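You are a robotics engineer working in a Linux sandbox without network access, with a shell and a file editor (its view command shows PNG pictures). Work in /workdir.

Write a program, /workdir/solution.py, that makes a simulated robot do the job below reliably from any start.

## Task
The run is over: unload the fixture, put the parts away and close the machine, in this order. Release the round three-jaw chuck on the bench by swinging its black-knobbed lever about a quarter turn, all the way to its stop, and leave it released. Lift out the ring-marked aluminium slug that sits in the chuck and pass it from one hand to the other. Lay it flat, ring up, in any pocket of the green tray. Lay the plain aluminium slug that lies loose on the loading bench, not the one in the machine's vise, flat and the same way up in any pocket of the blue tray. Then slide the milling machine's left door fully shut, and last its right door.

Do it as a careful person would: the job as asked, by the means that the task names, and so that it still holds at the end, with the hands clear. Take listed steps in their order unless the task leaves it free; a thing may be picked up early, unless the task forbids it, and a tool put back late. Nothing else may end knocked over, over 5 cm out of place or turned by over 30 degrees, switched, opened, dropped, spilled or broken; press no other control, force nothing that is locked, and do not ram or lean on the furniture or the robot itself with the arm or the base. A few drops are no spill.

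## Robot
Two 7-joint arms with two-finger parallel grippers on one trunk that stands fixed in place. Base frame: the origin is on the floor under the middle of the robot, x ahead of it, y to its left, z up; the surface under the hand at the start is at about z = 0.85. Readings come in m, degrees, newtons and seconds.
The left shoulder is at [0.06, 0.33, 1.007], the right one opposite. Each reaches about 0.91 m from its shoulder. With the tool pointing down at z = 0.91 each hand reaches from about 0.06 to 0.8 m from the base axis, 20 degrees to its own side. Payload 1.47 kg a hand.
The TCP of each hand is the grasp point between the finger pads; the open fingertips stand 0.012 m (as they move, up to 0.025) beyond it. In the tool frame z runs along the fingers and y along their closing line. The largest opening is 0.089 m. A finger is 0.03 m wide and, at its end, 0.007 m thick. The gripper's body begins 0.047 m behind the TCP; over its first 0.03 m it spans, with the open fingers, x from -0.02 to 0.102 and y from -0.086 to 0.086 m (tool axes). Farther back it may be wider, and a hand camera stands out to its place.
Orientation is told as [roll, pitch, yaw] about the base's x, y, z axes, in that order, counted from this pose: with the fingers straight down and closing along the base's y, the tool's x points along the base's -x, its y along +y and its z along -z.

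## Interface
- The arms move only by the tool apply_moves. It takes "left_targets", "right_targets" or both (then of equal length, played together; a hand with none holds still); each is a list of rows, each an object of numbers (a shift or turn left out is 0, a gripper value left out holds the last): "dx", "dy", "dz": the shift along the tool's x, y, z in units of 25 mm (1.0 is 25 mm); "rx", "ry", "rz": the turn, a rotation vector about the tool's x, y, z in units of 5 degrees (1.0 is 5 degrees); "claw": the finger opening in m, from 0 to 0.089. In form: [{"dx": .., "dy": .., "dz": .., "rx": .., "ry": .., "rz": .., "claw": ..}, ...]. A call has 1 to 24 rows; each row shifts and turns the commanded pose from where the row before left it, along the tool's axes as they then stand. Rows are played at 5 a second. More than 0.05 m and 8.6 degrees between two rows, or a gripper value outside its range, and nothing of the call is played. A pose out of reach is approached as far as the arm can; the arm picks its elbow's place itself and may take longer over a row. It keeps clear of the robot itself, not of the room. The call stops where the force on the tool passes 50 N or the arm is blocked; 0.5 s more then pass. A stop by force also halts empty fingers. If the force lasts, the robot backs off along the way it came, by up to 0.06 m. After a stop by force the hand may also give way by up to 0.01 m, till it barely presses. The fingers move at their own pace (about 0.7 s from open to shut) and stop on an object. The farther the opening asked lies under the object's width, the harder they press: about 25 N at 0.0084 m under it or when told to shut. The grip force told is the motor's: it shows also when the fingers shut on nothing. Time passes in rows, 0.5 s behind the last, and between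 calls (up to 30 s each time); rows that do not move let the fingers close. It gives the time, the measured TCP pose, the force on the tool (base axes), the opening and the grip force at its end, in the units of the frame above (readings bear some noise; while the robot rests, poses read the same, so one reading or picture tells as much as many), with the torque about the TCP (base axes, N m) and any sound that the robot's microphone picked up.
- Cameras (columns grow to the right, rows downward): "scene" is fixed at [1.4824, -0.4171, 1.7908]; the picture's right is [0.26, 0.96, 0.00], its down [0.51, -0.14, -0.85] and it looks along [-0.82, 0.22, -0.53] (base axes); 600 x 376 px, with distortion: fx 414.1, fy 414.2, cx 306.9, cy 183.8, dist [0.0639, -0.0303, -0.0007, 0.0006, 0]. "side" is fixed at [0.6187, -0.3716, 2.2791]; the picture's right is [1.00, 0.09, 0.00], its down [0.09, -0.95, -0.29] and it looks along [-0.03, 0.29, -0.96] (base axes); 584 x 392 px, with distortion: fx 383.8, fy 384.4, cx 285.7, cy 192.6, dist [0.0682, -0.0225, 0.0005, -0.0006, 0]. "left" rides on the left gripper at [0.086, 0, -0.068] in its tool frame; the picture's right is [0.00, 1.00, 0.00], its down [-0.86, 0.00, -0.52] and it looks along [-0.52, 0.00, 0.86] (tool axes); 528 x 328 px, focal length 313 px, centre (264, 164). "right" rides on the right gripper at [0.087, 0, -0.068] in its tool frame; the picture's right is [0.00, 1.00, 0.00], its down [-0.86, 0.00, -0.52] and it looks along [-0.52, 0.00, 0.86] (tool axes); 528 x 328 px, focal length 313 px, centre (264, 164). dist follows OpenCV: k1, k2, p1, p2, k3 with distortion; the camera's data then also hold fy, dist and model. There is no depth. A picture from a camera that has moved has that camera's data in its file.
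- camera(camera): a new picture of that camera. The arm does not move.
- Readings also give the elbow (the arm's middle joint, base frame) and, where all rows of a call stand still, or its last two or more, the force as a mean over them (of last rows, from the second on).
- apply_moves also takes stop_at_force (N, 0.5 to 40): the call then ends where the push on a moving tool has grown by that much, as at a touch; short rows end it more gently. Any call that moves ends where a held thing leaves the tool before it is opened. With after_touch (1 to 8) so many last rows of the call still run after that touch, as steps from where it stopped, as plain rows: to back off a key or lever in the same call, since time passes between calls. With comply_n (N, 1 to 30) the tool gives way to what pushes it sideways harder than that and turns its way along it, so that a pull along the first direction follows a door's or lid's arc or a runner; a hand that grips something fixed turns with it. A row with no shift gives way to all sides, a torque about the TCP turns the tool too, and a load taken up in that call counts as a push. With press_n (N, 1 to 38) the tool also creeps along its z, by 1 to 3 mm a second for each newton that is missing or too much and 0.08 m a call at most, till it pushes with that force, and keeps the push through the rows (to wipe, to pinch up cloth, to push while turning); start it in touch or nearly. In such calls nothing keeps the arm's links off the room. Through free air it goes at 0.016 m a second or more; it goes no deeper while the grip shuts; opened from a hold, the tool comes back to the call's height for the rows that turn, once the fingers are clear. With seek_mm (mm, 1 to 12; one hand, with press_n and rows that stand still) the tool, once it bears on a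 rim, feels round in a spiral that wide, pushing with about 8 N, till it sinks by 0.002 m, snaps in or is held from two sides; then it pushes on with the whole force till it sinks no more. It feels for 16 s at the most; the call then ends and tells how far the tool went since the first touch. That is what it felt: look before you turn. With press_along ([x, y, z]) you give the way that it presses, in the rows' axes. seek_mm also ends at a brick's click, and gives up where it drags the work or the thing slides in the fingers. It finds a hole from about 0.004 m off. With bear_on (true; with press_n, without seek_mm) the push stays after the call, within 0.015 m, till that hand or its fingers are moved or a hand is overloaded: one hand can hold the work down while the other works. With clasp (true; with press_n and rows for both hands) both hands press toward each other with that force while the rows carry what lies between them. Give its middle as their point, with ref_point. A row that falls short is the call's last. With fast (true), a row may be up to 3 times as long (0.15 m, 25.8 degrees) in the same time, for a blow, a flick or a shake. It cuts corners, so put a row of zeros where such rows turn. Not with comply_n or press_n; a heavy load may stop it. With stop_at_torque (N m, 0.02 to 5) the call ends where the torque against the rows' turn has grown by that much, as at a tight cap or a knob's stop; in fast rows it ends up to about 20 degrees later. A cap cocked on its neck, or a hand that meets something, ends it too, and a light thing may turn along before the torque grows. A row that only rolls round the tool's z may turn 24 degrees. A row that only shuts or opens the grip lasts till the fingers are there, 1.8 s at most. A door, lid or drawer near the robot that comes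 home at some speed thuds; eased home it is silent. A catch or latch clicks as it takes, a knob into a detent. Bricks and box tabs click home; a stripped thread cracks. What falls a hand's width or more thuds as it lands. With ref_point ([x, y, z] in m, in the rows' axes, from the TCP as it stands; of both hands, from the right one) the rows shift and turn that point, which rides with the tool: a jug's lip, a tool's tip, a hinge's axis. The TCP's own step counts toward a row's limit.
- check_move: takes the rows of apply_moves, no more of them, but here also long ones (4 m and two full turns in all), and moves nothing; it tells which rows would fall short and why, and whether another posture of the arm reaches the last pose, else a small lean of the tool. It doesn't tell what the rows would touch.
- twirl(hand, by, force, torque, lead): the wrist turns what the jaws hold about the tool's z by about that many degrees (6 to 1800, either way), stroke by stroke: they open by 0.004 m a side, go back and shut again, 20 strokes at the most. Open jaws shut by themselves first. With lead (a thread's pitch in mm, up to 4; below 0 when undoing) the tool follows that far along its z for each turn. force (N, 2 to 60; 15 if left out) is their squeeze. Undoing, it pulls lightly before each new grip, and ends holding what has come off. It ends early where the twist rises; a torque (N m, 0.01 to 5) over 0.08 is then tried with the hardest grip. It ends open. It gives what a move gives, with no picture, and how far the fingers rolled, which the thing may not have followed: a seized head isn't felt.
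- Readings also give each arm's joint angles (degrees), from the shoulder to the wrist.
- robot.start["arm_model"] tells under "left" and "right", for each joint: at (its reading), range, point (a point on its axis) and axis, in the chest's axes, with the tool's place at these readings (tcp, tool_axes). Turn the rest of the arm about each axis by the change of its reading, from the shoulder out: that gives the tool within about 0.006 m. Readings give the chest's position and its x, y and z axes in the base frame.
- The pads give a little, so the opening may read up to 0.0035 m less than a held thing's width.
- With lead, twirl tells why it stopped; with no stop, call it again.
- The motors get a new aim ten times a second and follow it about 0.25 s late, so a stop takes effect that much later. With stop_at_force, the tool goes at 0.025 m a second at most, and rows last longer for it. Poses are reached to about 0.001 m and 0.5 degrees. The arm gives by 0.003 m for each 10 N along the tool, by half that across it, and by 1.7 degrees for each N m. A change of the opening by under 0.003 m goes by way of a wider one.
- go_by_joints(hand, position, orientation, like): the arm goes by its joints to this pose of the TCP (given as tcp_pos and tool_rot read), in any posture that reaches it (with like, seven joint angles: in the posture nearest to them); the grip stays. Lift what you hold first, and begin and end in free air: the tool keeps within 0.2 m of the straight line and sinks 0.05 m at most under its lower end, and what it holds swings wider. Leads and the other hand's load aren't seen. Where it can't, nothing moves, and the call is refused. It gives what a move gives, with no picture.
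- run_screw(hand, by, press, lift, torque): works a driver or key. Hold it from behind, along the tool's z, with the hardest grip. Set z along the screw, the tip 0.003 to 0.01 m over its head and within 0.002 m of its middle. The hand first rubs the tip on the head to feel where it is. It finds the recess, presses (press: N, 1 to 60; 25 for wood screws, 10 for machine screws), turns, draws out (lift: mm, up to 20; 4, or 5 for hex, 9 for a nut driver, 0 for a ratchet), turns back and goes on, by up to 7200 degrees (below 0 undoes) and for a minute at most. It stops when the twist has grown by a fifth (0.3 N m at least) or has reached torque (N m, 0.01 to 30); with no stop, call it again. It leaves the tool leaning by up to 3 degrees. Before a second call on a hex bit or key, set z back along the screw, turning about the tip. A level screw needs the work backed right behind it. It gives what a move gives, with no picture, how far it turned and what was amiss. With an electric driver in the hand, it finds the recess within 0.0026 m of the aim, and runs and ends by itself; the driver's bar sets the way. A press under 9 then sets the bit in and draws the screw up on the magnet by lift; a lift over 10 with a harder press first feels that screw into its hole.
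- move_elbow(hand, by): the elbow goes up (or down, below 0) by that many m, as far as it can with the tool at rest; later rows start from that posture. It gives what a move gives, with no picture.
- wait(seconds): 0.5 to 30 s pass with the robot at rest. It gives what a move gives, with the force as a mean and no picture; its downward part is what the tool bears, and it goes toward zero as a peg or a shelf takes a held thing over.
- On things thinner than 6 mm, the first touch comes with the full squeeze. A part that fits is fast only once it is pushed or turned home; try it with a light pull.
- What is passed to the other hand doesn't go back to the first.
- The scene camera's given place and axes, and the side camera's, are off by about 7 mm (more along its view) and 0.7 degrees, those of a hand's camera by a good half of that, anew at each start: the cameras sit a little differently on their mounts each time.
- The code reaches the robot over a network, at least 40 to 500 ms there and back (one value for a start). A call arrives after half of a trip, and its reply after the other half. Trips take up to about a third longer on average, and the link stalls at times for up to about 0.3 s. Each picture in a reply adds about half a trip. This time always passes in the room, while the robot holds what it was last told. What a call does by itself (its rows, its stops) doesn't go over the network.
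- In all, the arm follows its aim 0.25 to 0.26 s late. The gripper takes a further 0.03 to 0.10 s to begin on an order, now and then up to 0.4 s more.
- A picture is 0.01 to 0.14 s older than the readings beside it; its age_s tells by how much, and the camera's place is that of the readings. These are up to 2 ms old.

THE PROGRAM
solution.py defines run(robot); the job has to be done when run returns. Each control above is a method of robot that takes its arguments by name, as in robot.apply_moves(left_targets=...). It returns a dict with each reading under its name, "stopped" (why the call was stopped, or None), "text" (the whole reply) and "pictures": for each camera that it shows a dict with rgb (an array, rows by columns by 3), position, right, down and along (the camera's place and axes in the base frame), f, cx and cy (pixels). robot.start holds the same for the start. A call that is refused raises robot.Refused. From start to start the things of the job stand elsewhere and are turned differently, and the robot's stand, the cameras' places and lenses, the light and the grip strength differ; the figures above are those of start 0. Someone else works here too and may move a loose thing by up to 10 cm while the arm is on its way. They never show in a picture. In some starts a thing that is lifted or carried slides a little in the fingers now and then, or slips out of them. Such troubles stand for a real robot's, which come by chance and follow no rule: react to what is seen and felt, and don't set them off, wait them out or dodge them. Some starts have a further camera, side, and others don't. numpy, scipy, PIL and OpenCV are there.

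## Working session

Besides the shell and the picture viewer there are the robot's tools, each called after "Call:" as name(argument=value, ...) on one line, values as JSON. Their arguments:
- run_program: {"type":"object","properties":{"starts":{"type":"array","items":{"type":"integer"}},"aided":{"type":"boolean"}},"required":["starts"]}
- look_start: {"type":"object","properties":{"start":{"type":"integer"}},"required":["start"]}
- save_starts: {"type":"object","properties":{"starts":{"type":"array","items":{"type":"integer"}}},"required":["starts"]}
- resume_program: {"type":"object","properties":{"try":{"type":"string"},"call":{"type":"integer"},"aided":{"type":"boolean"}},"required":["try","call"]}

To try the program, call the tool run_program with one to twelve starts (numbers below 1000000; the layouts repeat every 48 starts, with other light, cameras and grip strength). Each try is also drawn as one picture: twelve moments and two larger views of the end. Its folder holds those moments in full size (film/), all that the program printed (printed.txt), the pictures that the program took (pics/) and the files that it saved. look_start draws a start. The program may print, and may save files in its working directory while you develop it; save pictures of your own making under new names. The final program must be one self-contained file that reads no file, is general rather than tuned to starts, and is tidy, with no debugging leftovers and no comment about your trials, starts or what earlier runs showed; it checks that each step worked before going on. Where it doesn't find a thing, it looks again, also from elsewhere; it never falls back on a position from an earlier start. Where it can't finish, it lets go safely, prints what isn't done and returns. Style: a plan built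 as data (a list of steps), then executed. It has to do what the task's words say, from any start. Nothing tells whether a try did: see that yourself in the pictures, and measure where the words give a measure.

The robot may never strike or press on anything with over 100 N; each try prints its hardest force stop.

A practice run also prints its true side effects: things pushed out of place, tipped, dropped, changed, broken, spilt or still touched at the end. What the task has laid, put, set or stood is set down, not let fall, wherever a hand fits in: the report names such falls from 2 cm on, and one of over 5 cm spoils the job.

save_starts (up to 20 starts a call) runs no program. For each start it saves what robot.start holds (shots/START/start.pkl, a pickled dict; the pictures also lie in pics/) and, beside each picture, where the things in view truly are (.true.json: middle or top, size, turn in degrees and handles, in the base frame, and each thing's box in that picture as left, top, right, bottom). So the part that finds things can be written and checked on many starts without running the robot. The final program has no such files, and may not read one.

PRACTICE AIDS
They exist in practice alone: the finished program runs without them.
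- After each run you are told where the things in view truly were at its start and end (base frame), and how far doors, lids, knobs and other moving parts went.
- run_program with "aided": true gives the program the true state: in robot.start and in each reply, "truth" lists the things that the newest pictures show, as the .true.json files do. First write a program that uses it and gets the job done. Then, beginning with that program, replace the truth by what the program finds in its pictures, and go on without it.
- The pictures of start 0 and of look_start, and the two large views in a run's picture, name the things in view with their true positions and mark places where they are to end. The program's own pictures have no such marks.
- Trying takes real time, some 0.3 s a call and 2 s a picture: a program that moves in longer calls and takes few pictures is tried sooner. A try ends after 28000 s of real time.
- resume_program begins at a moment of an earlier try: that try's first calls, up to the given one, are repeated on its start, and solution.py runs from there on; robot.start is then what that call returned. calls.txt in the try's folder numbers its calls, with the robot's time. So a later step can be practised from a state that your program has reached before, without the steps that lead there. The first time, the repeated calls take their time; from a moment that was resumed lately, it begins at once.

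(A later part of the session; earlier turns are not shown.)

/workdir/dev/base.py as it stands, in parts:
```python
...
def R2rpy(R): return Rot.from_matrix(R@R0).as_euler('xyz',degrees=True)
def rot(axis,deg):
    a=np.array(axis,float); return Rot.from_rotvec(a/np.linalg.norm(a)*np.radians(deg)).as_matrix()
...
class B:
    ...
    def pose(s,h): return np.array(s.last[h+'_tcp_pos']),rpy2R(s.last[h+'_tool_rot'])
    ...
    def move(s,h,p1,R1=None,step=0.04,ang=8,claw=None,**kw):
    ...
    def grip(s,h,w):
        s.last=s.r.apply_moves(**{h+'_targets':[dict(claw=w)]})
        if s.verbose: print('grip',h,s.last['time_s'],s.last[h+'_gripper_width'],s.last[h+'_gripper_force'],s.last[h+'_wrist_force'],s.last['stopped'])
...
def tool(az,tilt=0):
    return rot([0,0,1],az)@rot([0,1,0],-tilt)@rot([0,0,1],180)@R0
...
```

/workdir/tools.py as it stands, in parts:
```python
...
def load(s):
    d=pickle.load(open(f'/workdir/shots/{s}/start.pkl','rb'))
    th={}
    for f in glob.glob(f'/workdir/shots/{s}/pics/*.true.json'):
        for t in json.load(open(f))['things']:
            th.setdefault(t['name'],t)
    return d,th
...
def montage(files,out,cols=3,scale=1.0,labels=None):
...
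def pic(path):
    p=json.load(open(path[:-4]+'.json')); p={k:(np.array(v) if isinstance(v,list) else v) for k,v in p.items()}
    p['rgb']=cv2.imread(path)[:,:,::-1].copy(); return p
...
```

View /workdir/v/a.png

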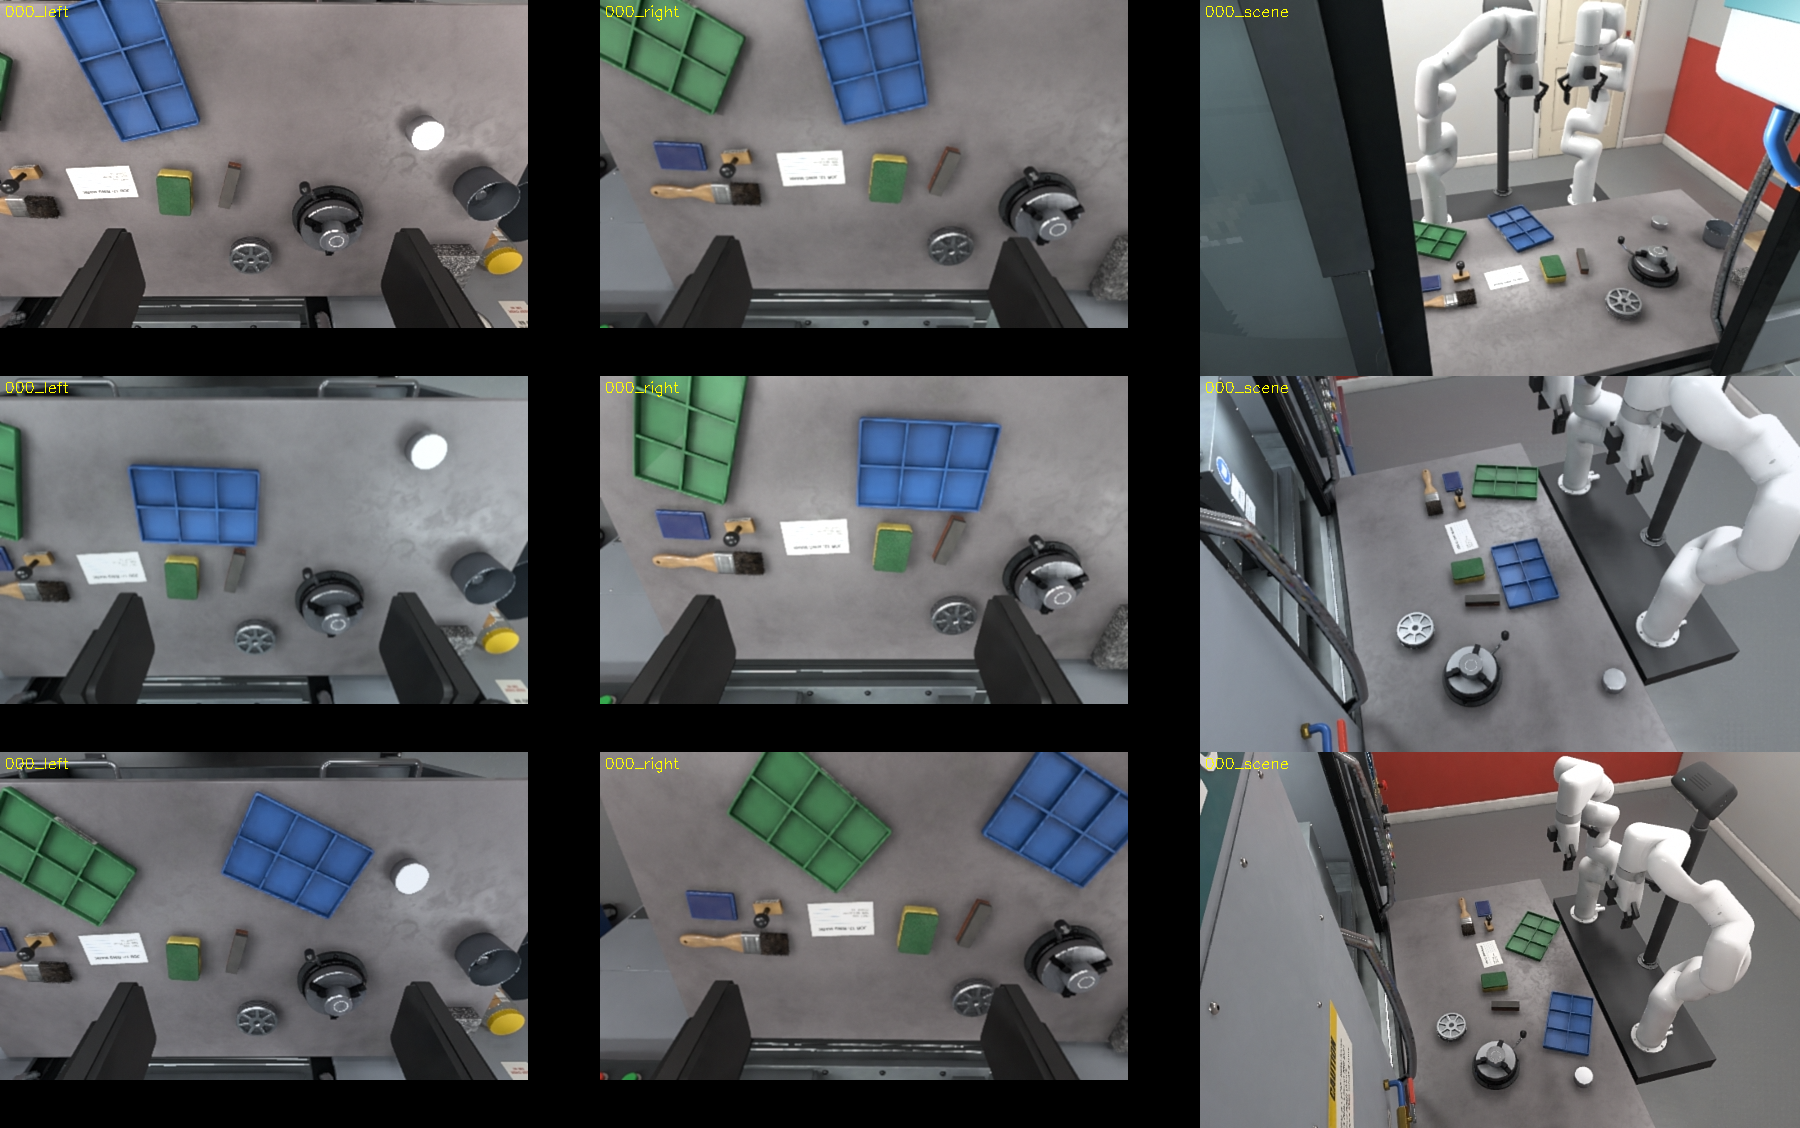

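```bash
cd /workdir && cat dev/search2.py; echo ------; cat dev/search3.py
```

```text
from dev.grip import *
from scipy.optimize import minimize
GL=gripper(0.058); GLo=gripper(0.068); GR=gripper(0.072); GRc=gripper(0.058)
def pose(body_az,tilt,depth,h):
    R=tool(body_az+180 if tilt>=0 else body_az,tilt)
    C=np.array([[x,0,z] for x in(-.015,.015) for z in(-0.017,0.021)])@R.T
    u=np.array([np.cos(np.radians(body_az)),np.sin(np.radians(body_az)),0])
    return R,u*h+[0,0,-depth-C[:,2].min()],u
def contact(R,p,u,es=(-0.003,0,0.003)):
    zs=np.arange(-0.029,-0.001,0.00025); o=[]
    for e in es:
        Q=(np.array([0,0,1.])*zs[:,None]-(p+u*e))@R
        o.append(((abs(Q[:,0])<=.015)&(Q[:,2]<=.021)&(Q[:,2]>=-.017)).sum()*0.00025)
    return min(o)
def hmax(tilt,depth,need):
    ok=[h for h in np.arange(-0.02,0.03,0.001) if contact(*pose(0,tilt,depth,h))>=need]
    return (min(ok),max(ok)) if ok else None
if __name__=='__main__':
  for a,dep in ((90,0.027),(85,0.027),(80,0.027),(75,0.027),(70,0.027),(60,0.027),(90,0.012),(80,0.012)):
    hl=hmax(a,dep,0.017 if dep>0.02 else 0.009)[1]; hl=min(hl,0.015)
    RL,pL,u=pose(0,a,dep,hl)
    A=GL@RL.T+pL; T=cKDTree(A); To=cKDTree(GLo@RL.T+pL)
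    line=''
    for b in (-40,-30,-20,0,20,30,40,50,60):
        bb=None; r=hmax(b,0.015,0.008)
        for g in (70,80,90,100,110,120):
          for h in (r[0],(r[0]+r[1])/2,r[1]):
            RR,pR,u=pose(g,b,0.015,h)
            d=min(T.query(GR@RR.T+pR,distance_upper_bound=0.02)[0].min(),To.query(GRc@RR.T+pR,distance_upper_bound=0.02)[0].min())
            if bb is None or d>bb[0]: bb=(d,g,h)
        line+=' %4.1f@%3d,%3d'%(bb[0]*1000,bb[1],bb[2]*1000)
    print('%3d'%a,dep,'%.3f'%hl,line,flush=True)
------
from dev.grip import *
from dev.search2 import pose,contact
GL=gripper(0.058); GLo=gripper(0.072); GR=gripper(0.078); GRc=gripper(0.058)
J=np.vstack([np.vstack([box([0.046,0,-0.020],(0.009,0.006,0.010),d=0.002),box([0.0625,0,-0.025],(0.0075,0.006,0.005),d=0.002)])@rot([0,0,1],a).T for a in (0,120,240)])
TJ=cKDTree(J)
def setdown(RR,pR,u):
    best=None
    ax=np.cross(u,[0,0,1.])
    G=GRc@RR.T+pR; pad=GRc[:,2]>-0.02
    for d in range(10,45,1):
        M=rot(ax,d); assert (M@u)[2]>0
        z=(G@M.T)[:,2]; c=(M@[0,0,-0.015])[2]; low=c-0.029*np.sin(np.radians(d))-0.015*np.cos(np.radians(d))
        floor=min(low,z[pad].min()-0.002,z[~pad].min()-0.008)
        fall=c-floor-0.015
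        if best is None or fall<best[0]: best=(fall,d,low-floor)
    return best
for a,dep,hl in ((0,0.024,0.006),(20,0.024,0.006),(25,0.025,0.004),(30,0.025,0.004),(-20,0.024,0.006),(-30,0.025,0.004),(40,0.026,0.006)):
    RL,pL,u=pose(0,a,dep,hl)
    A=GL@RL.T+pL; T=cKDTree(A); To=cKDTree(GLo@RL.T+pL)
    print('left',a,dep,hl,'contact %.3f jaws %.4f'%(contact(RL,pL,u),min(TJ.query(A)[0].min(),TJ.query(GLo@RL.T+pL)[0].min())),np.round(pL,4))
    for b,depR in ((85,0.031),(90,0.030),(90,0.034),(95,0.032),(95,0.036),(100,0.036)):
        line=''
        for g in (80,90,95,100,110):
            RR,pR,u=pose(g,b,depR,0.012)
            d=min(T.query(GR@RR.T+pR,distance_upper_bound=0.02)[0].min(),T.query(GRc@RR.T+pR,distance_upper_bound=0.02)[0].min(),To.query(GRc@RR.T+pR,distance_upper_bound=0.02)[0].min())
            line+=' %4.1f'%(d*1000)
        print('   ',b,depR,line,'contact %.3f'%contact(RR,pR,u),np.round(setdown(RR,pR,u),4),'z %.4f'%pR[2])
```

```bash
cd /workdir && python -c "
from tools import *
montage([f'runs/008_start0/pics/{n}.png' for n in ('005_left','022_left','027_left','030_left','034_right','036_right','037_left','041_right','047_right','053_right','057_right','062_right')],'v/a.png',cols=3)
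"
```

```text
(no output)
```

View /workdir/v/a.png

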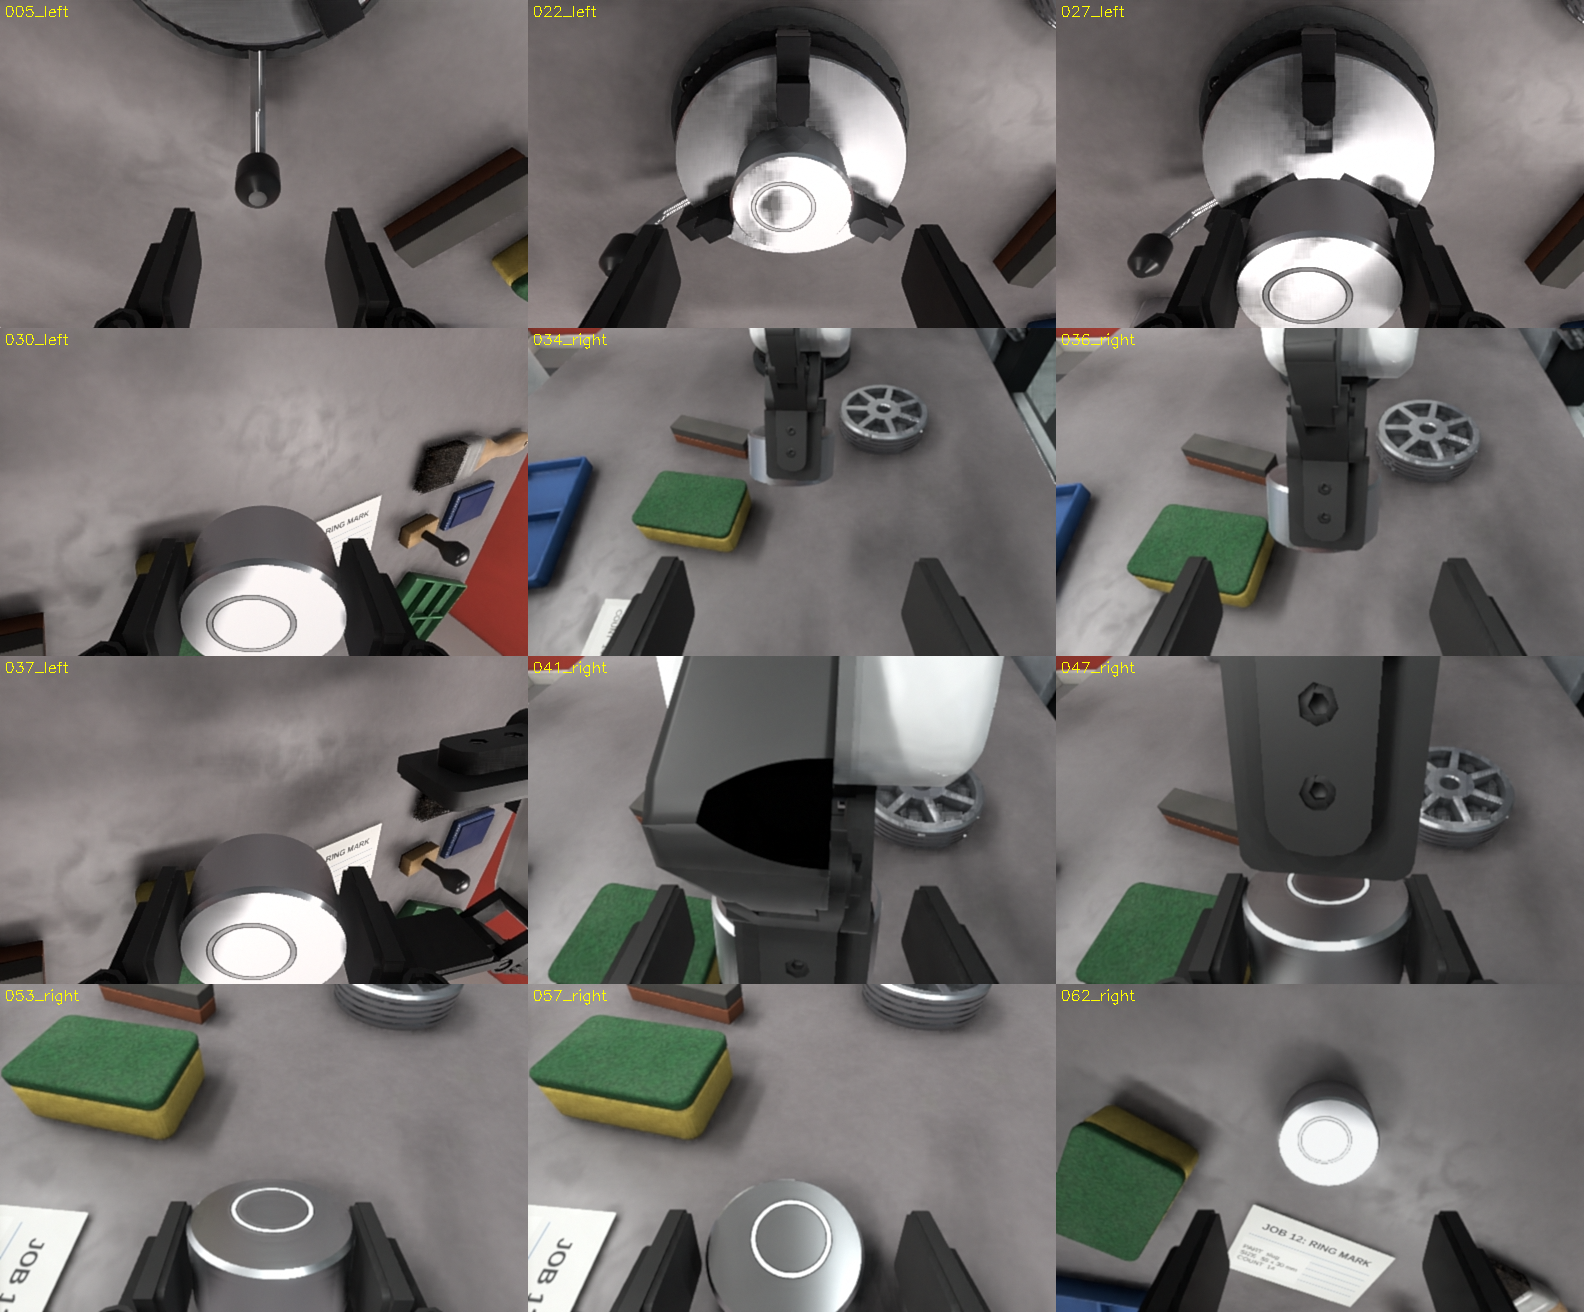

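```bash
cd /workdir && python -c "
from tools import *
import glob
fs=[]
for r in ('004','005','006'):
  for f in sorted(glob.glob(f'runs/{r}_start0/pics/*_left.png')+glob.glob(f'runs/{r}_start0/pics/*_right.png')):
    p=pic(f)
    if p['along'][0]>0.45: fs.append(f); print(f,np.round(p['position'],2),np.round(p['along'],2))
montage(fs[:12],'v/a.png',cols=3,labels=[f[5:8]+f[-14:-4] for f in fs])
"; cut -c1-220 runs/006_start0/printed.txt | tail -22; cut -c1-200 runs/008_start0/printed.txt | grep ' q ' 
```

```text
runs/004_start0/pics/000_left.png [0.19 0.17 1.38] [ 0.52  0.   -0.86]
runs/004_start0/pics/000_right.png [ 0.23 -0.05  1.38] [ 0.52  0.   -0.86]
runs/004_start0/pics/004_left.png [0.51 0.31 1.15] [ 0.52 -0.   -0.86]
runs/004_start0/pics/006_left.png [0.51 0.31 1.06] [ 0.52 -0.   -0.86]
runs/004_start0/pics/011_left.png [0.44 0.31 1.04] [ 0.83 -0.   -0.56]
runs/004_start0/pics/014_left.png [0.45 0.31 1.12] [ 1.   -0.    0.02]
runs/004_start0/pics/016_left.png [0.63 0.25 1.1 ] [0.98 0.   0.19]
runs/004_start0/pics/019_right.png [ 0.45 -0.35  1.12] [ 1.   -0.    0.02]
runs/004_start0/pics/021_right.png [ 0.63 -0.38  1.1 ] [ 0.98 -0.    0.2 ]
runs/004_start0/pics/024_right.png [ 0.48 -0.22  1.12] [0.71 0.71 0.02]
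runs/005_start0/pics/000_left.png [0.19 0.17 1.38] [ 0.52  0.   -0.86]
runs/005_start0/pics/000_right.png [ 0.23 -0.05  1.38] [ 0.52  0.   -0.86]
runs/005_start0/pics/031_right.png [ 0.66 -0.12  1.2 ] [ 0.64  0.76 -0.11]
runs/005_start0/pics/033_right.png [0.68 0.   1.16] [ 0.56  0.8  -0.19]
runs/005_start0/pics/036_right.png [ 0.55 -0.21  1.19] [ 0.94  0.3  -0.13]
runs/005_start0/pics/038_left.png [0.5 0.2 1.2] [ 0.99  0.   -0.11]
runs/005_start0/pics/042_left.png [0.68 0.03 1.18] [ 0.56 -0.81 -0.19]
runs/006_start0/pics/000_left.png [0.19 0.17 1.38] [ 0.52  0.   -0.86]
runs/006_start0/pics/000_right.png [ 0.23 -0.05  1.38] [ 0.52  0.   -0.86]
runs/006_start0/pics/037_left.png [0.74 0.32 1.22] [ 0.67 -0.18 -0.72]
runs/006_start0/pics/040_left.png [0.83 0.32 1.22] [ 0.67 -0.18 -0.72]
runs/006_start0/pics/057_left.png [0.72 0.02 1.22] [ 0.71 -0.32 -0.62]
left t 69.5 err mm [-0.1  0.5  0.9] deg 0.3 stop None F [0.4, 11.5, 1.7] w 0.0283 q [19.3, 43.9, -1.4, 57.7, 107.3, 2.0, -106.9] []
{'name': 'left sliding door', 'centre': [0.969, 0.303, 1.372], 'handles': [[0.878, 0.126, 1.16]], 'moves': 'slides', 'axis': [0.0, 1.0, 0.0], 'now': 0.1653, 'shut_open': [0.0, 0.353]} [0.86, 0.05, 0.46]
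left t 72.2 err mm [0.  0.2 0.3] deg 0.1 stop None F [3.5, 11.0, 0.1] w 0.0287 q [22.7, 48.3, -1.2, 51.5, 105.1, -0.4, -104.1] []
{'name': 'left sliding door', 'centre': [0.969, 0.257, 1.372], 'handles': [[0.878, 0.079, 1.16]], 'moves': 'slides', 'axis': [0.0, 1.0, 0.0], 'now': 0.1187, 'shut_open': [0.0, 0.353]} [0.85, -0.04, 0.43]
left t 75.0 err mm [-0.4 -0.6  0.2] deg 0.1 stop None F [5.8, 10.4, -1.5] w 0.0287 q [27.1, 53.7, -3.3, 45.3, 95.4, -1.8, -92.4] []
{'name': 'left sliding door', 'centre': [0.969, 0.21, 1.372], 'handles': [[0.878, 0.032, 1.16]], 'moves': 'slides', 'axis': [0.0, 1.0, 0.0], 'now': 0.0716, 'shut_open': [0.0, 0.353]} [0.8, -0.08, 0.44]
left t 77.8 err mm [-1.  -0.7  0.2] deg 0.4 stop None F [8.5, 11.2, -1.6] w 0.0287 q [32.2, 61.1, -10.8, 37.5, 82.6, -1.4, -72.7] []
{'name': 'left sliding door', 'centre': [0.969, 0.163, 1.372], 'handles': [[0.878, -0.015, 1.16]], 'moves': 'slides', 'axis': [0.0, 1.0, 0.0], 'now': 0.025, 'shut_open': [0.0, 0.353]} [0.83, -0.09, 0.41]
left t 81.0 err mm [ 6.7 16.8  2.5] deg 1.5 stop stopped in row 5 (left hand): the force on the tool changed by as much as was asked; the commanded pose now lies on the row's line, as far along as the tool got F [23.8, -
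{'name': 'left sliding door', 'centre': [0.969, 0.138, 1.372], 'handles': [[0.878, -0.04, 1.16]], 'moves': 'slides', 'axis': [0.0, 1.0, 0.0], 'now': 0.0, 'shut_open': [0.0, 0.353]} [0.28, -0.24, 0.05]
time_s: 81.0
left_tcp_pos: [0.8767, -0.0382, 1.1225]
left_tool_rot: [-7.2, 83.1, 148.7]
left_wrist_force: [23.8, -8.3, 5.0]
left_wrist_torque: [0.28, -0.24, 0.05]
left_gripper_width: 0.028
left_gripper_force: 25.2
left_joint angles: [30.6, 70.7, -13.5, 27.3, 42.7, -0.7, -30.7]
left_elbow: [0.3161, 0
grip left 83.3 0.0598 0.1 [0.3, 0.5, 0.2] None
left t 85.2 err mm [-3.9 -2.5 -1.4] deg 1.1 stop None F [0.0, -0.1, 0.1] w 0.0598 q [-2.8, 45.1, 52.7, 86.5, 31.3, -34.7, -60.3] []
  cam in tool [ 0.0871 -0.0015 -0.0674] [-5.172e-01 -6.000e-04  8.558e-01] [-8.e-04  1.e+00  1.e-04]
left t 39.9 err mm [-0.6  0.5  1. ] deg 0.2 stop None F [0.7, -0.3, -0.6] w 0.0845 q [7.8, 24.2, -7.1, 91.1, 3.1, 65.0, -0.3] []
left t 43.8 err mm [-0.5 -0.5 -1.2] deg 0.1 stop None F [0.0, -0.5, -2.4] w 0.0578 q [7.7, 22.6, -7.1, 85.6, 2.7, 72.1, 0.1] []
left t 47.9 err mm [2.  1.4 0. ] deg 0.4 stop None F [0.1, -1.0, -1.8] w 0.0578 q [16.3, 40.8, 7.7, 65.2, 24.8, 64.8, 13.2] []
right t 50.8 err mm [-0.1 -0.8  0.3] deg 0.4 stop None F [0.5, 0.2, 0.1] w 0.0888 q [12.9, 12.2, -31.4, 90.9, 41.7, 98.4, -118.3] []
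right t 53.1 err mm [ 1.7 -0.4 -0.6] deg 0.5 stop None F [0.6, 0.2, -0.9] w 0.08 q [4.3, 47.8, -15.1, 64.1, 76.3, 99.1, -111.7] []
right t 55.2 err mm [-0.5 -0.9 -0.1] deg 0.4 stop None F [0.3, -1.1, -0.4] w 0.08 q [10.8, 46.0, -15.8, 70.6, 78.9, 93.4, -114.2] []
right t 60.2 err mm [0.1 0.1 2. ] deg 0.3 stop None F [0.2, -0.2, -0.1] w 0.08 q [15.1, 46.4, -13.3, 72.6, 80.2, 87.4, -114.2] []
left t 68.1 err mm [-0.8 -1.  -0.4] deg 0.0 stop None F [0.9, 0.2, -0.3] w 0.0704 q [14.2, 38.4, 7.6, 62.2, 24.5, 70.9, 13.2] []
left t 71.9 err mm [-3.6 -1.8 -2.6] deg 0.4 stop None F [-0.3, 0.1, 0.3] w 0.0704 q [10.5, 3.1, -1.0, 92.0, 0.2, 84.6, 9.7] []
right t 73.6 err mm [ 1.  -1.3 -1. ] deg 0.2 stop None F [0.0, -0.4, -0.6] w 0.0575 q [8.9, 51.6, -16.5, 72.2, 77.3, 92.4, -125.7] []
right t 80.7 err mm [-1.4  0.2 -1. ] deg 0.5 stop None F [0.0, -0.1, -0.3] w 0.0754 q [8.2, 45.8, -15.4, 72.0, 75.4, 93.8, -120.1] []
right t 84.9 err mm [-1.4  1.2  0.3] deg 0.5 stop None F [-0.8, -0.4, -0.3] w 0.0754 q [43.3, 45.0, -42.1, 61.7, 28.7, 82.4, -23.2] []
```

View /workdir/v/a.png

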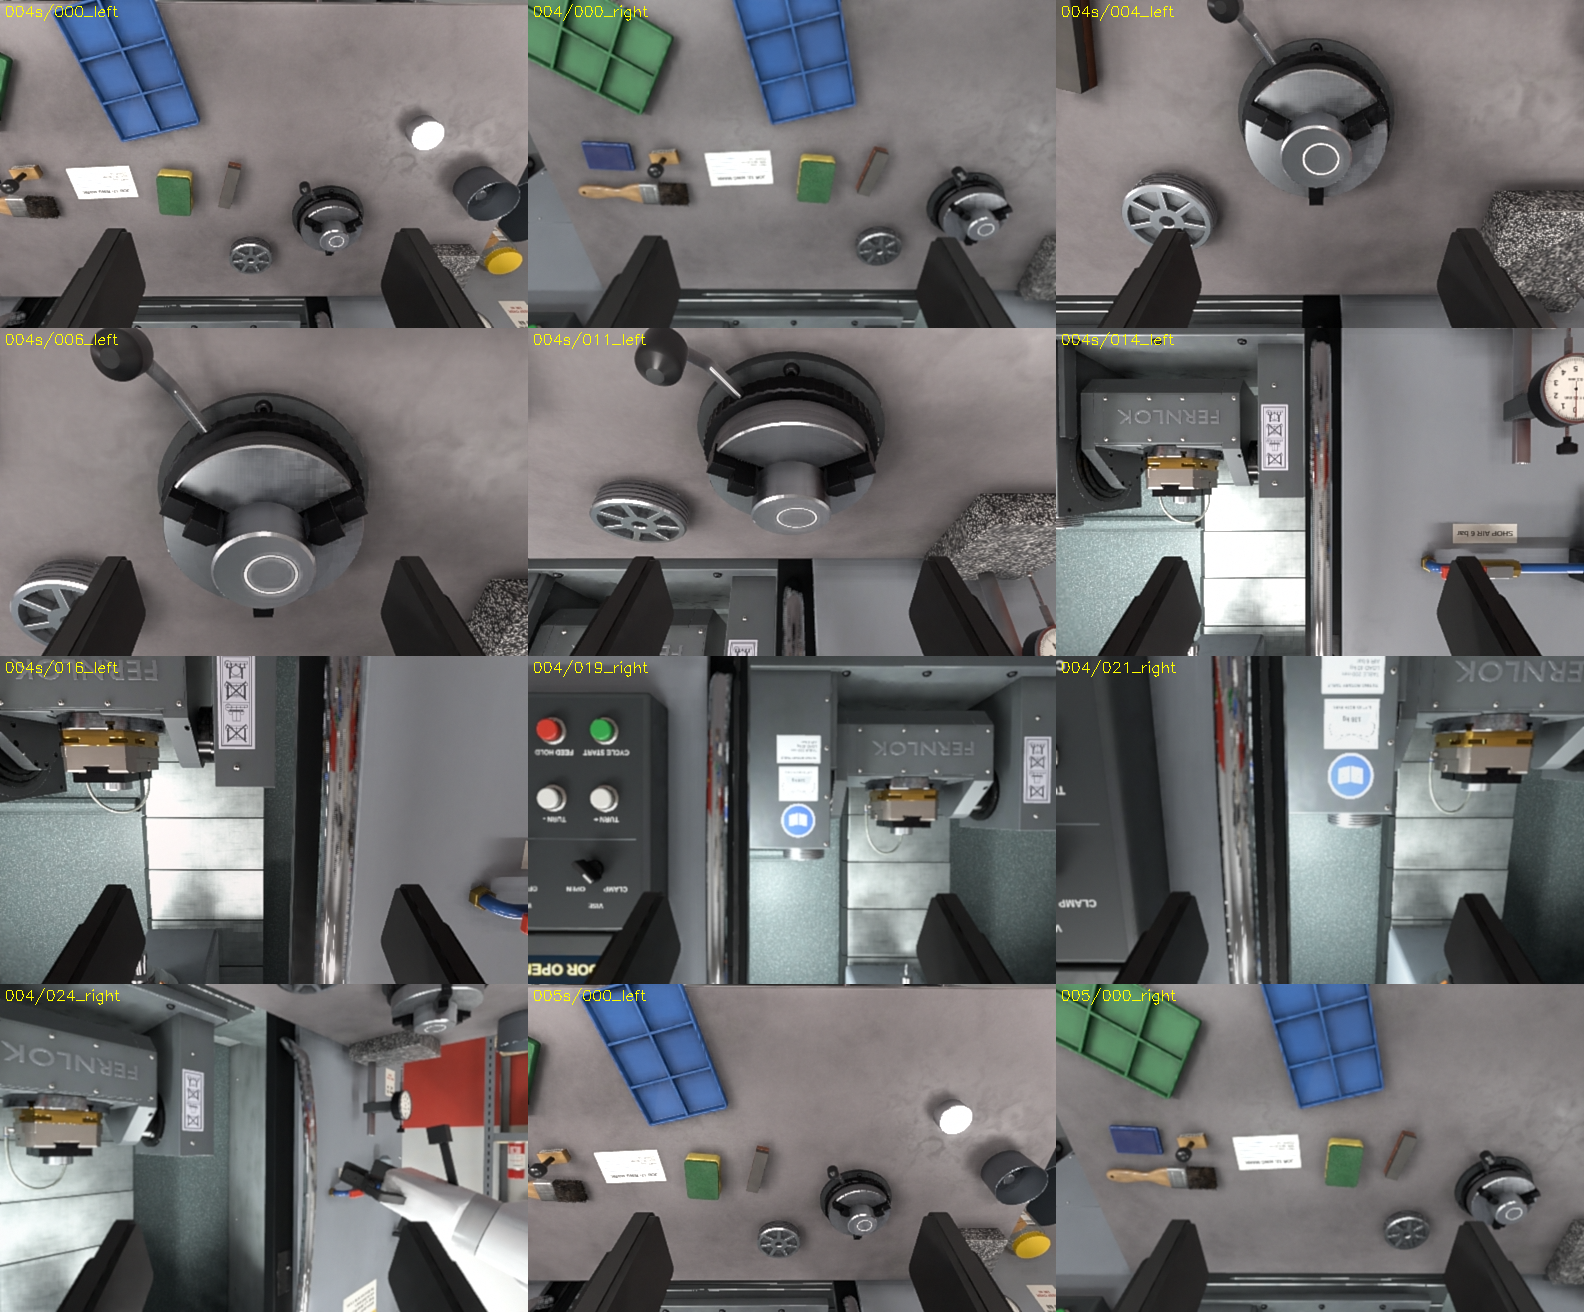

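```bash
cd /workdir && python -c "
from tools import *
fs=['runs/005_start0/pics/'+n+'.png' for n in ('033_right','036_right','038_left','042_left')]+['runs/006_start0/pics/'+n+'.png' for n in ('037_left','057_left')]
montage(fs,'v/a.png',cols=3)
"
```

```text
(no output)
```

View /workdir/v/a.png

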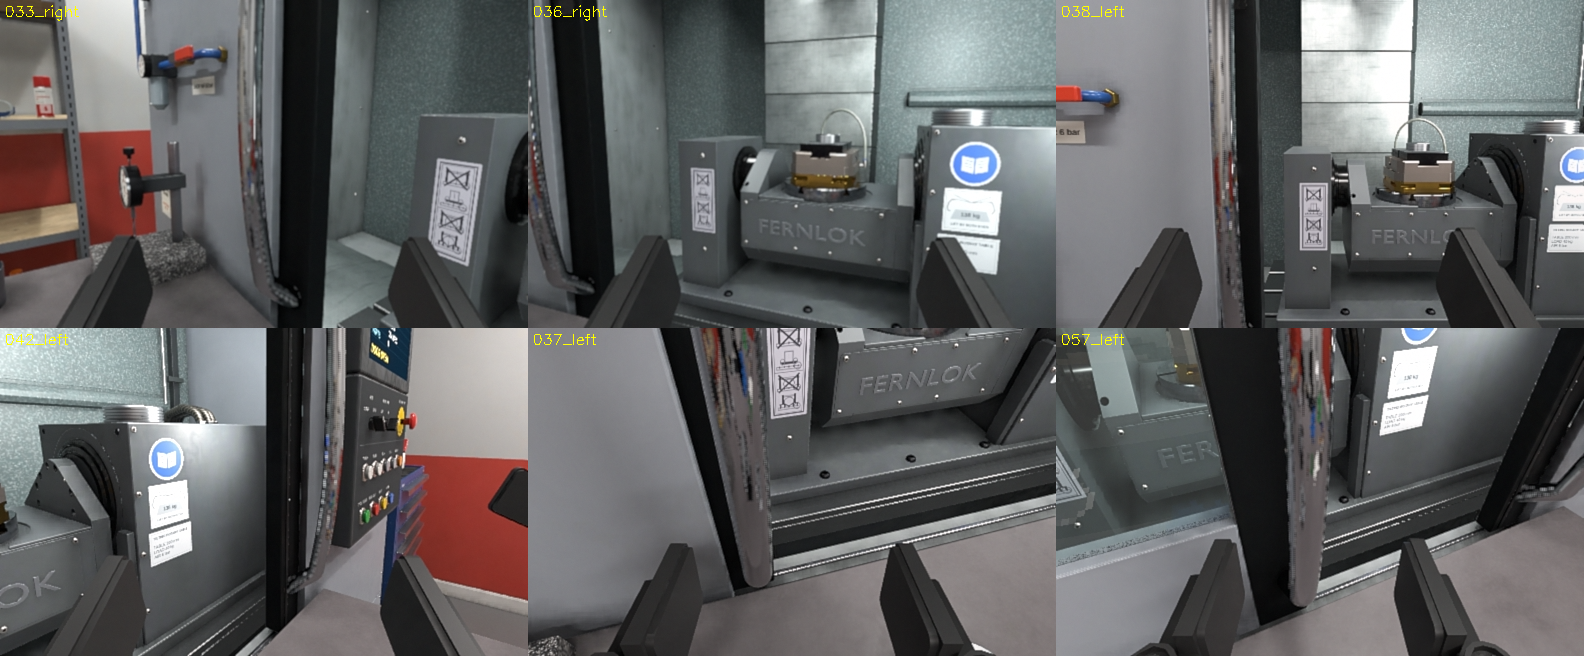

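```bash
cd /workdir && mkdir -p src && cat > dev/aided1.py <<'EOF'
import pickle
LOG=open('log.txt','w')
def log(*a): print(*a,file=LOG,flush=True)
RING='ring-marked aluminium slug'; PLAIN='round aluminium slug'
class A(B):
    verbose=False
    def __init__(s,robot):
        B.__init__(s,robot); s.known={}; s.data=[]; s.note(robot.start)
    def note(s,r):
        t=r['truth']; t=t['things'] if isinstance(t,dict) else t
        for x in t:
            o=s.known.get(x['name'])
            if o and 'top' in x and np.linalg.norm(np.subtract(x['top'],o['top']))>0.003: log('MOVED',x['name'],o['top'],o['yaw'],x['top'],x['yaw'])
            s.known[x['name']]=x
        return t
    def mv(s,tag,h,p,R=None,**kw):
        r=s.move(h,p,R,**kw); P,RR=s.pose(h)
        log(tag,h,'t',r['time_s'],'err',np.round((P-p)*1000,1),'F',r[h+'_wrist_force'],'w',r[h+'_gripper_width'],'q',[int(v) for v in r[h+'_joint angles']],(r['stopped'] or '')[:90])
        return r
    def gr(s,h,w):
        s.grip(h,w); log('grip',h,w,s.last[h+'_gripper_width'],s.last[h+'_gripper_force'],s.last[h+'_wrist_force'])
    def look(s,tag,h,name=None):
        r=s.r.camera(camera=h); t=s.note(r); P,R=s.pose(h)
        s.data.append(dict(tag=tag,hand=h,pic=dict(r['pictures'][h]),truth=t,known=dict(s.known),tcp=P,R=R,w=s.last[h+'_gripper_width']))
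        if name:
            k=s.known[name]; log('  look',tag,k['centre'],'tilt',k['tilt'],'in tool',np.round(R.T@(k['centre']-P)*1000,1),'' if any(x['name']==name for x in t) else 'UNSEEN')
            return np.array(k['centre'])
    def home(s,h,p,R):
        s.last=s.r.go_by_joints(hand=h,position=[float(v) for v in p],orientation=[float(v) for v in R2rpy(R)],like=[0,0,0,90,0,90,0])
        log('home',h,s.last['time_s'],s.last[h+'_joint angles'],s.last['stopped'])
SH={'left':np.array([0.06,0.33]),'right':np.array([0.06,-0.33])}
def nat(h,p): d=p[:2]-SH[h]; return np.degrees(np.arctan2(d[1],d[0]))
def unit(a): return np.array([np.cos(np.radians(a)),np.sin(np.radians(a)),0])
Z=np.array([0,0,1.])
def at(p,z): return np.array([p[0],p[1],z])
def pockets(t):
    u,v=unit(t['yaw']),unit(t['yaw']+90)
    return [np.array(t['top'])+u*i*0.074+v*j*0.0373 for i in(-1,0,1) for j in(-1,1)]
def stow(b,h,name,tray):
    c=np.array(b.known[name]['centre'])
    for i in range(3):
        az=nat(h,c); b.mv('hover',h,at(c,0.97),tool(az),claw=0.088); c2=b.look('slug_hover',h,name)
        if np.linalg.norm(c2-c)<0.01: break
        log('MOVED slug',c,c2); c=c2
    b.mv('down',h,c2+[0,0,0.021],stop_at_force=6); b.gr(h,0)
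    b.mv('lift',h,at(c2,0.965),step=0.02); b.look('held',h,name)
    for i in range(3):
        t=b.known[tray]; k=min(pockets(t)[2:4],key=lambda p:-p[0]); az=nat(h,k)
        b.mv('carry',h,at(k-0.03*unit(az),0.975),tool(az),step=0.03); c=b.look('tray_hover',h,name)
        if np.linalg.norm(np.subtract(b.known[tray]['top'],t['top']))<0.01: break
    t=b.known[tray]; k=min(pockets(t),key=lambda p:np.linalg.norm(p-k))
    off=c-b.pose(h)[0]
    b.mv('over',h,at(k,0.895)-off); b.look('tray_low',h,name)
    r=b.mv('set',h,at(k,0.866)-off,step=0.003,stop_at_force=4); log('  z',b.pose(h)[0])
    b.gr(h,0.072)
    b.mv('up',h,at(k,0.97),claw=0.072); c=b.look('placed',h,name); log('  pocket err',np.round((c-k)*1000,1))
def door(b,h,sg):
    name=h+' sliding door'; H=np.array(b.known[name]['handles'][0])
    y=sg*0.36
    for x,dy,az in((0.52,sg*0.08,-sg*8),(0.60,-sg*0.22,sg*25)):
        b.mv('dview',h,[x,y+dy,1.12],tool(az,105),claw=0.088); b.look('door_far',h)
    H=np.array(b.known[name]['handles'][0]); H[2]=1.11
    R=tool(-sg*10,85)
    b.mv('dview',h,H-R[:,2]*0.17,R); b.look('door_mid',h)
    b.mv('dview',h,H-R[:,2]*0.08,R,claw=0.07); b.look('door_near',h)
    b.mv('din',h,H-R[:,2]*0.010,R,stop_at_force=8); b.gr(h,0); b.gr(h,0.034)
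    E=H-[0,sg*0.353,0]; R2=tool(-sg*23,85)
    b.mv('slide',h,E+[0,sg*0.015,0]-R2[:,2]*0.010,R2,step=0.02,stop_at_force=30)
    b.mv('home',h,E-[0,sg*0.015,0]-R2[:,2]*0.010,R2,step=0.002,stop_at_force=15); log('  at',b.pose(h)[0]+R2[:,2]*0.01-E,b.last['text'][-80:].replace('\n',' '))
    P=b.pose(h)[0]
    b.mv('loose',h,P+[0,sg*0.005,0],claw=0.044)
    b.mv('back',h,P+[0,sg*0.005,0]-R2[:,2]*0.07,stop_at_force=10)
    b.mv('back',h,P-R2[:,2]*0.2,claw=0.088); b.look('door_shut',h); log('  door',b.known[name]['now'])
    b.mv('park',h,[0.42,sg*0.36,1.2],tool(0,31))
def run(robot):
    b=A(robot)
    try: job(b)
    finally: pickle.dump(b.data,open('data.pkl','wb'))
def job(b):
    b.home('left',[0.40,0.40,1.22],tool(0,31)); b.look('survey','left')
    b.home('right',[0.33,-0.28,1.22],tool(0,31)); b.look('survey','right')
    L=b.known['chuck lever']; piv=np.array(L['pivot']); k=np.array(L['handles'][0]); h='left'
    b.mv('chuck',h,at(piv-[0.06,0,0],1.05),tool(0,31)); b.look('chuck',h)
    b.mv('knob',h,at(k,0.975),tool(30),claw=0.05); b.look('knob',h)
    b.mv('knob',h,at(k,0.915),stop_at_force=8); b.gr(h,0.027)
    for a in range(195,100,-15):
        r=b.mv('arc',h,at(piv+0.125*unit(a),0.915),tool(a-180),step=0.011,stop_at_force=15)
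        if r['stopped']: break
    b.gr(h,0.05); b.mv('up',h,at(b.pose(h)[0],0.985)); b.look('knob_after',h)
    b.mv('hover',h,at(piv+[0.006,0,0],0.99),tool(0),claw=0.085); b.look('chuck_hover',h,RING)
    b.mv('down',h,at(piv+[0.006,0,0],0.930),stop_at_force=6); b.gr(h,0)
    b.mv('lift',h,at(piv+[0.006,0,0],0.965),step=0.01); b.look('held',h,RING)
    H=np.array([0.70,piv[1]-0.37,0.92]); Y=rot([0,0,1],-12); T=Y@rot([1,0,0],-30)
    RR=T@tool(98,100)
    b.mv('rpre','right',H-RR[:,2]*0.14+[0,0,0.05],RR,claw=0.08); b.look('spot','right')
    b.mv('carry',h,H+[0,0.05,0.045],Y@tool(0),step=0.03)
    b.mv('carry',h,H+T@[0.006,0,0.012],T@tool(0),step=0.02); c=b.look('offer',h,RING)
    pR=c+T@[0,0,-0.001]-RR[:,2]*0.012
    b.mv('rpre','right',pR-RR[:,2]*0.06,RR); b.look('take','right')
    b.mv('rin','right',pR,RR,stop_at_force=5); b.gr('right',0); b.gr('left',0.07)
    P,R=b.pose(h); b.mv('off',h,P-R[:,2]*0.06,stop_at_force=5); b.look('taken','right',RING)
    b.mv('park',h,[0.5,0.35,1.1],tool(0))
    h='right'; P=b.pose(h)[0]
    b.mv('set',h,at(P,0.897),tool(86,68)); b.mv('set',h,at(P,0.865),step=0.003,stop_at_force=4); log('  z',b.pose(h)[0])
    b.gr(h,0.075); b.mv('up',h,at(P,0.97)); b.look('laid',h,RING)
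    stow(b,h,RING,'done tray')
    b.mv('park',h,[0.40,-0.40,1.15],tool(0,31))
    stow(b,'left',PLAIN,'raw tray')
    b.mv('park','left',[0.42,0.36,1.15],tool(0,31))
    door(b,'left',1); door(b,'right',-1)
EOF
cat dev/base.py dev/aided1.py > solution.py; python -c "import solution"; python - <<'EOF'
from tools import *
for s in range(48):
    d,th=load(s); print(s,th['chuck lever']['pivot'][1],end='; ')
EOF
```

```text
0 0.31; 1 0.46; 2 0.46; 3 0.36; 4 0.36; 5 0.36; 6 0.36; 7 0.31; 8 0.36; 9 0.36; 10 0.36; 11 0.36; 12 0.36; 13 0.36; 14 0.36; 15 0.36; 16 0.46; 17 0.36; 18 0.31; 19 0.36; 20 0.36; 21 0.36; 22 0.46; 23 0.36; 24 0.36; 25 0.36; 26 0.36; 27 0.36; 28 0.36; 29 0.36; 30 0.36; 31 0.36; 32 0.36; 33 0.46; 34 0.36; 35 0.36; 36 0.46; 37 0.41; 38 0.46; 39 0.46; 40 0.46; 41 0.36; 42 0.36; 43 0.41; 44 0.31; 45 0.36; 46 0.36; 47 0.36; 
```

Call:
run_program(starts=[0], aided=true)

```text
start 0: the program ran to its end; ended at 242 s after 114 calls; force stops 0; side effects: none; picture: runs/009_start0/film.png
truly, at the start (base frame, m): chuck lever middle [0.539, 0.251, 0.896], turned to 90.3 degrees (shut 0.0, open 100.0); ring-marked aluminium slug middle [0.64, 0.31, 0.918], turned -90.0 degrees; done tray top [0.313, -0.378, 0.855], turned -122.0 degrees; round aluminium slug middle [0.434, 0.463, 0.865], turned -158.0 degrees; raw tray top [0.326, -0.047, 0.855], turned 14.0 degrees; left sliding door middle [0.969, 0.491, 1.372], slid to 0.353 (shut 0.0, open 0.353); right sliding door middle [0.969, -0.627, 1.372], slid to 0.353 (shut 0.0, open 0.353)
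truly, at the end (base frame, m): chuck lever middle [0.582, 0.411, 0.896], turned to -0.0 degrees (shut 0.0, open 100.0); ring-marked aluminium slug middle [0.353, -0.396, 0.87], turned -160.0 degrees; done tray top [0.313, -0.378, 0.855], turned -122.0 degrees; round aluminium slug middle [0.452, 0.379, 0.865], turned -153.0 degrees; raw tray top [0.326, -0.047, 0.855], turned 14.0 degrees; left sliding door middle [0.969, 0.247, 1.372], slid to 0.1087 (shut 0.0, open 0.353); right sliding door middle [0.969, -0.274, 1.372], slid to -0.0 (shut 0.0, open 0.353); inspection stamp middle [0.525, -0.3, 0.885], turned -85.0 degrees; left chuck jaw middle [0.614, 0.355, 0.911], slid to -0.0 (shut 0.0, open 0.01); right chuck jaw middle [0.614, 0.265, 0.911], slid to -0.0 (shut 0.0, open 0.01); green parts tray middle [0.313, -0.378, 0.859], turned -122.0 degrees; ink pad middle [0.525, -0.41, 0.856], turned -93.0 degrees; chip brush middle [0.61, -0.38, 0.858], turned 88.0 degrees; rear chuck jaw middle [0.692, 0.31, 0.911], slid to -0.0 (shut 0.0, open 0.01); job card middle [0.555, -0.16, 0.851], turned -87.0 degrees; scrap tin middle [0.56, 0.61, 0.88], turned -90.0 degrees
truly, parts that move: chuck lever turns from 0 (shut) to 100 (open) degrees: 90.3 at the start, -0 to 90.3 on the way, -0 at the end; left sliding door slides from 0 (shut) to 353 (open) mm: 353 at the start, 108.7 to 353 on the way, 108.7 at the end; right sliding door slides from 0 (shut) to 353 (open) mm: 353 at the start, -0 to 353 on the way, -0 at the end; left chuck jaw slides from 0 (shut) to 10 (open) mm: 7.9 at the start, -0 to 7.9 on the way, -0 at the end; right chuck jaw slides from 0 (shut) to 10 (open) mm: 7.9 at the start, -0 to 7.9 on the way, -0 at the end; rear chuck jaw slides from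 0 (shut) to 10 (open) mm: 7.9 at the start, -0 to 7.9 on the way, -0 at the end; gauge plunger knob slides from 0 (shut) to 15 (open) mm: -0 at the start, -0 to -0 on the way, -0 at the end; air valve lever turns from 0 (shut) to 90 (open) degrees: 90 at the start, 90 to 90 on the way, 90 at the end
```

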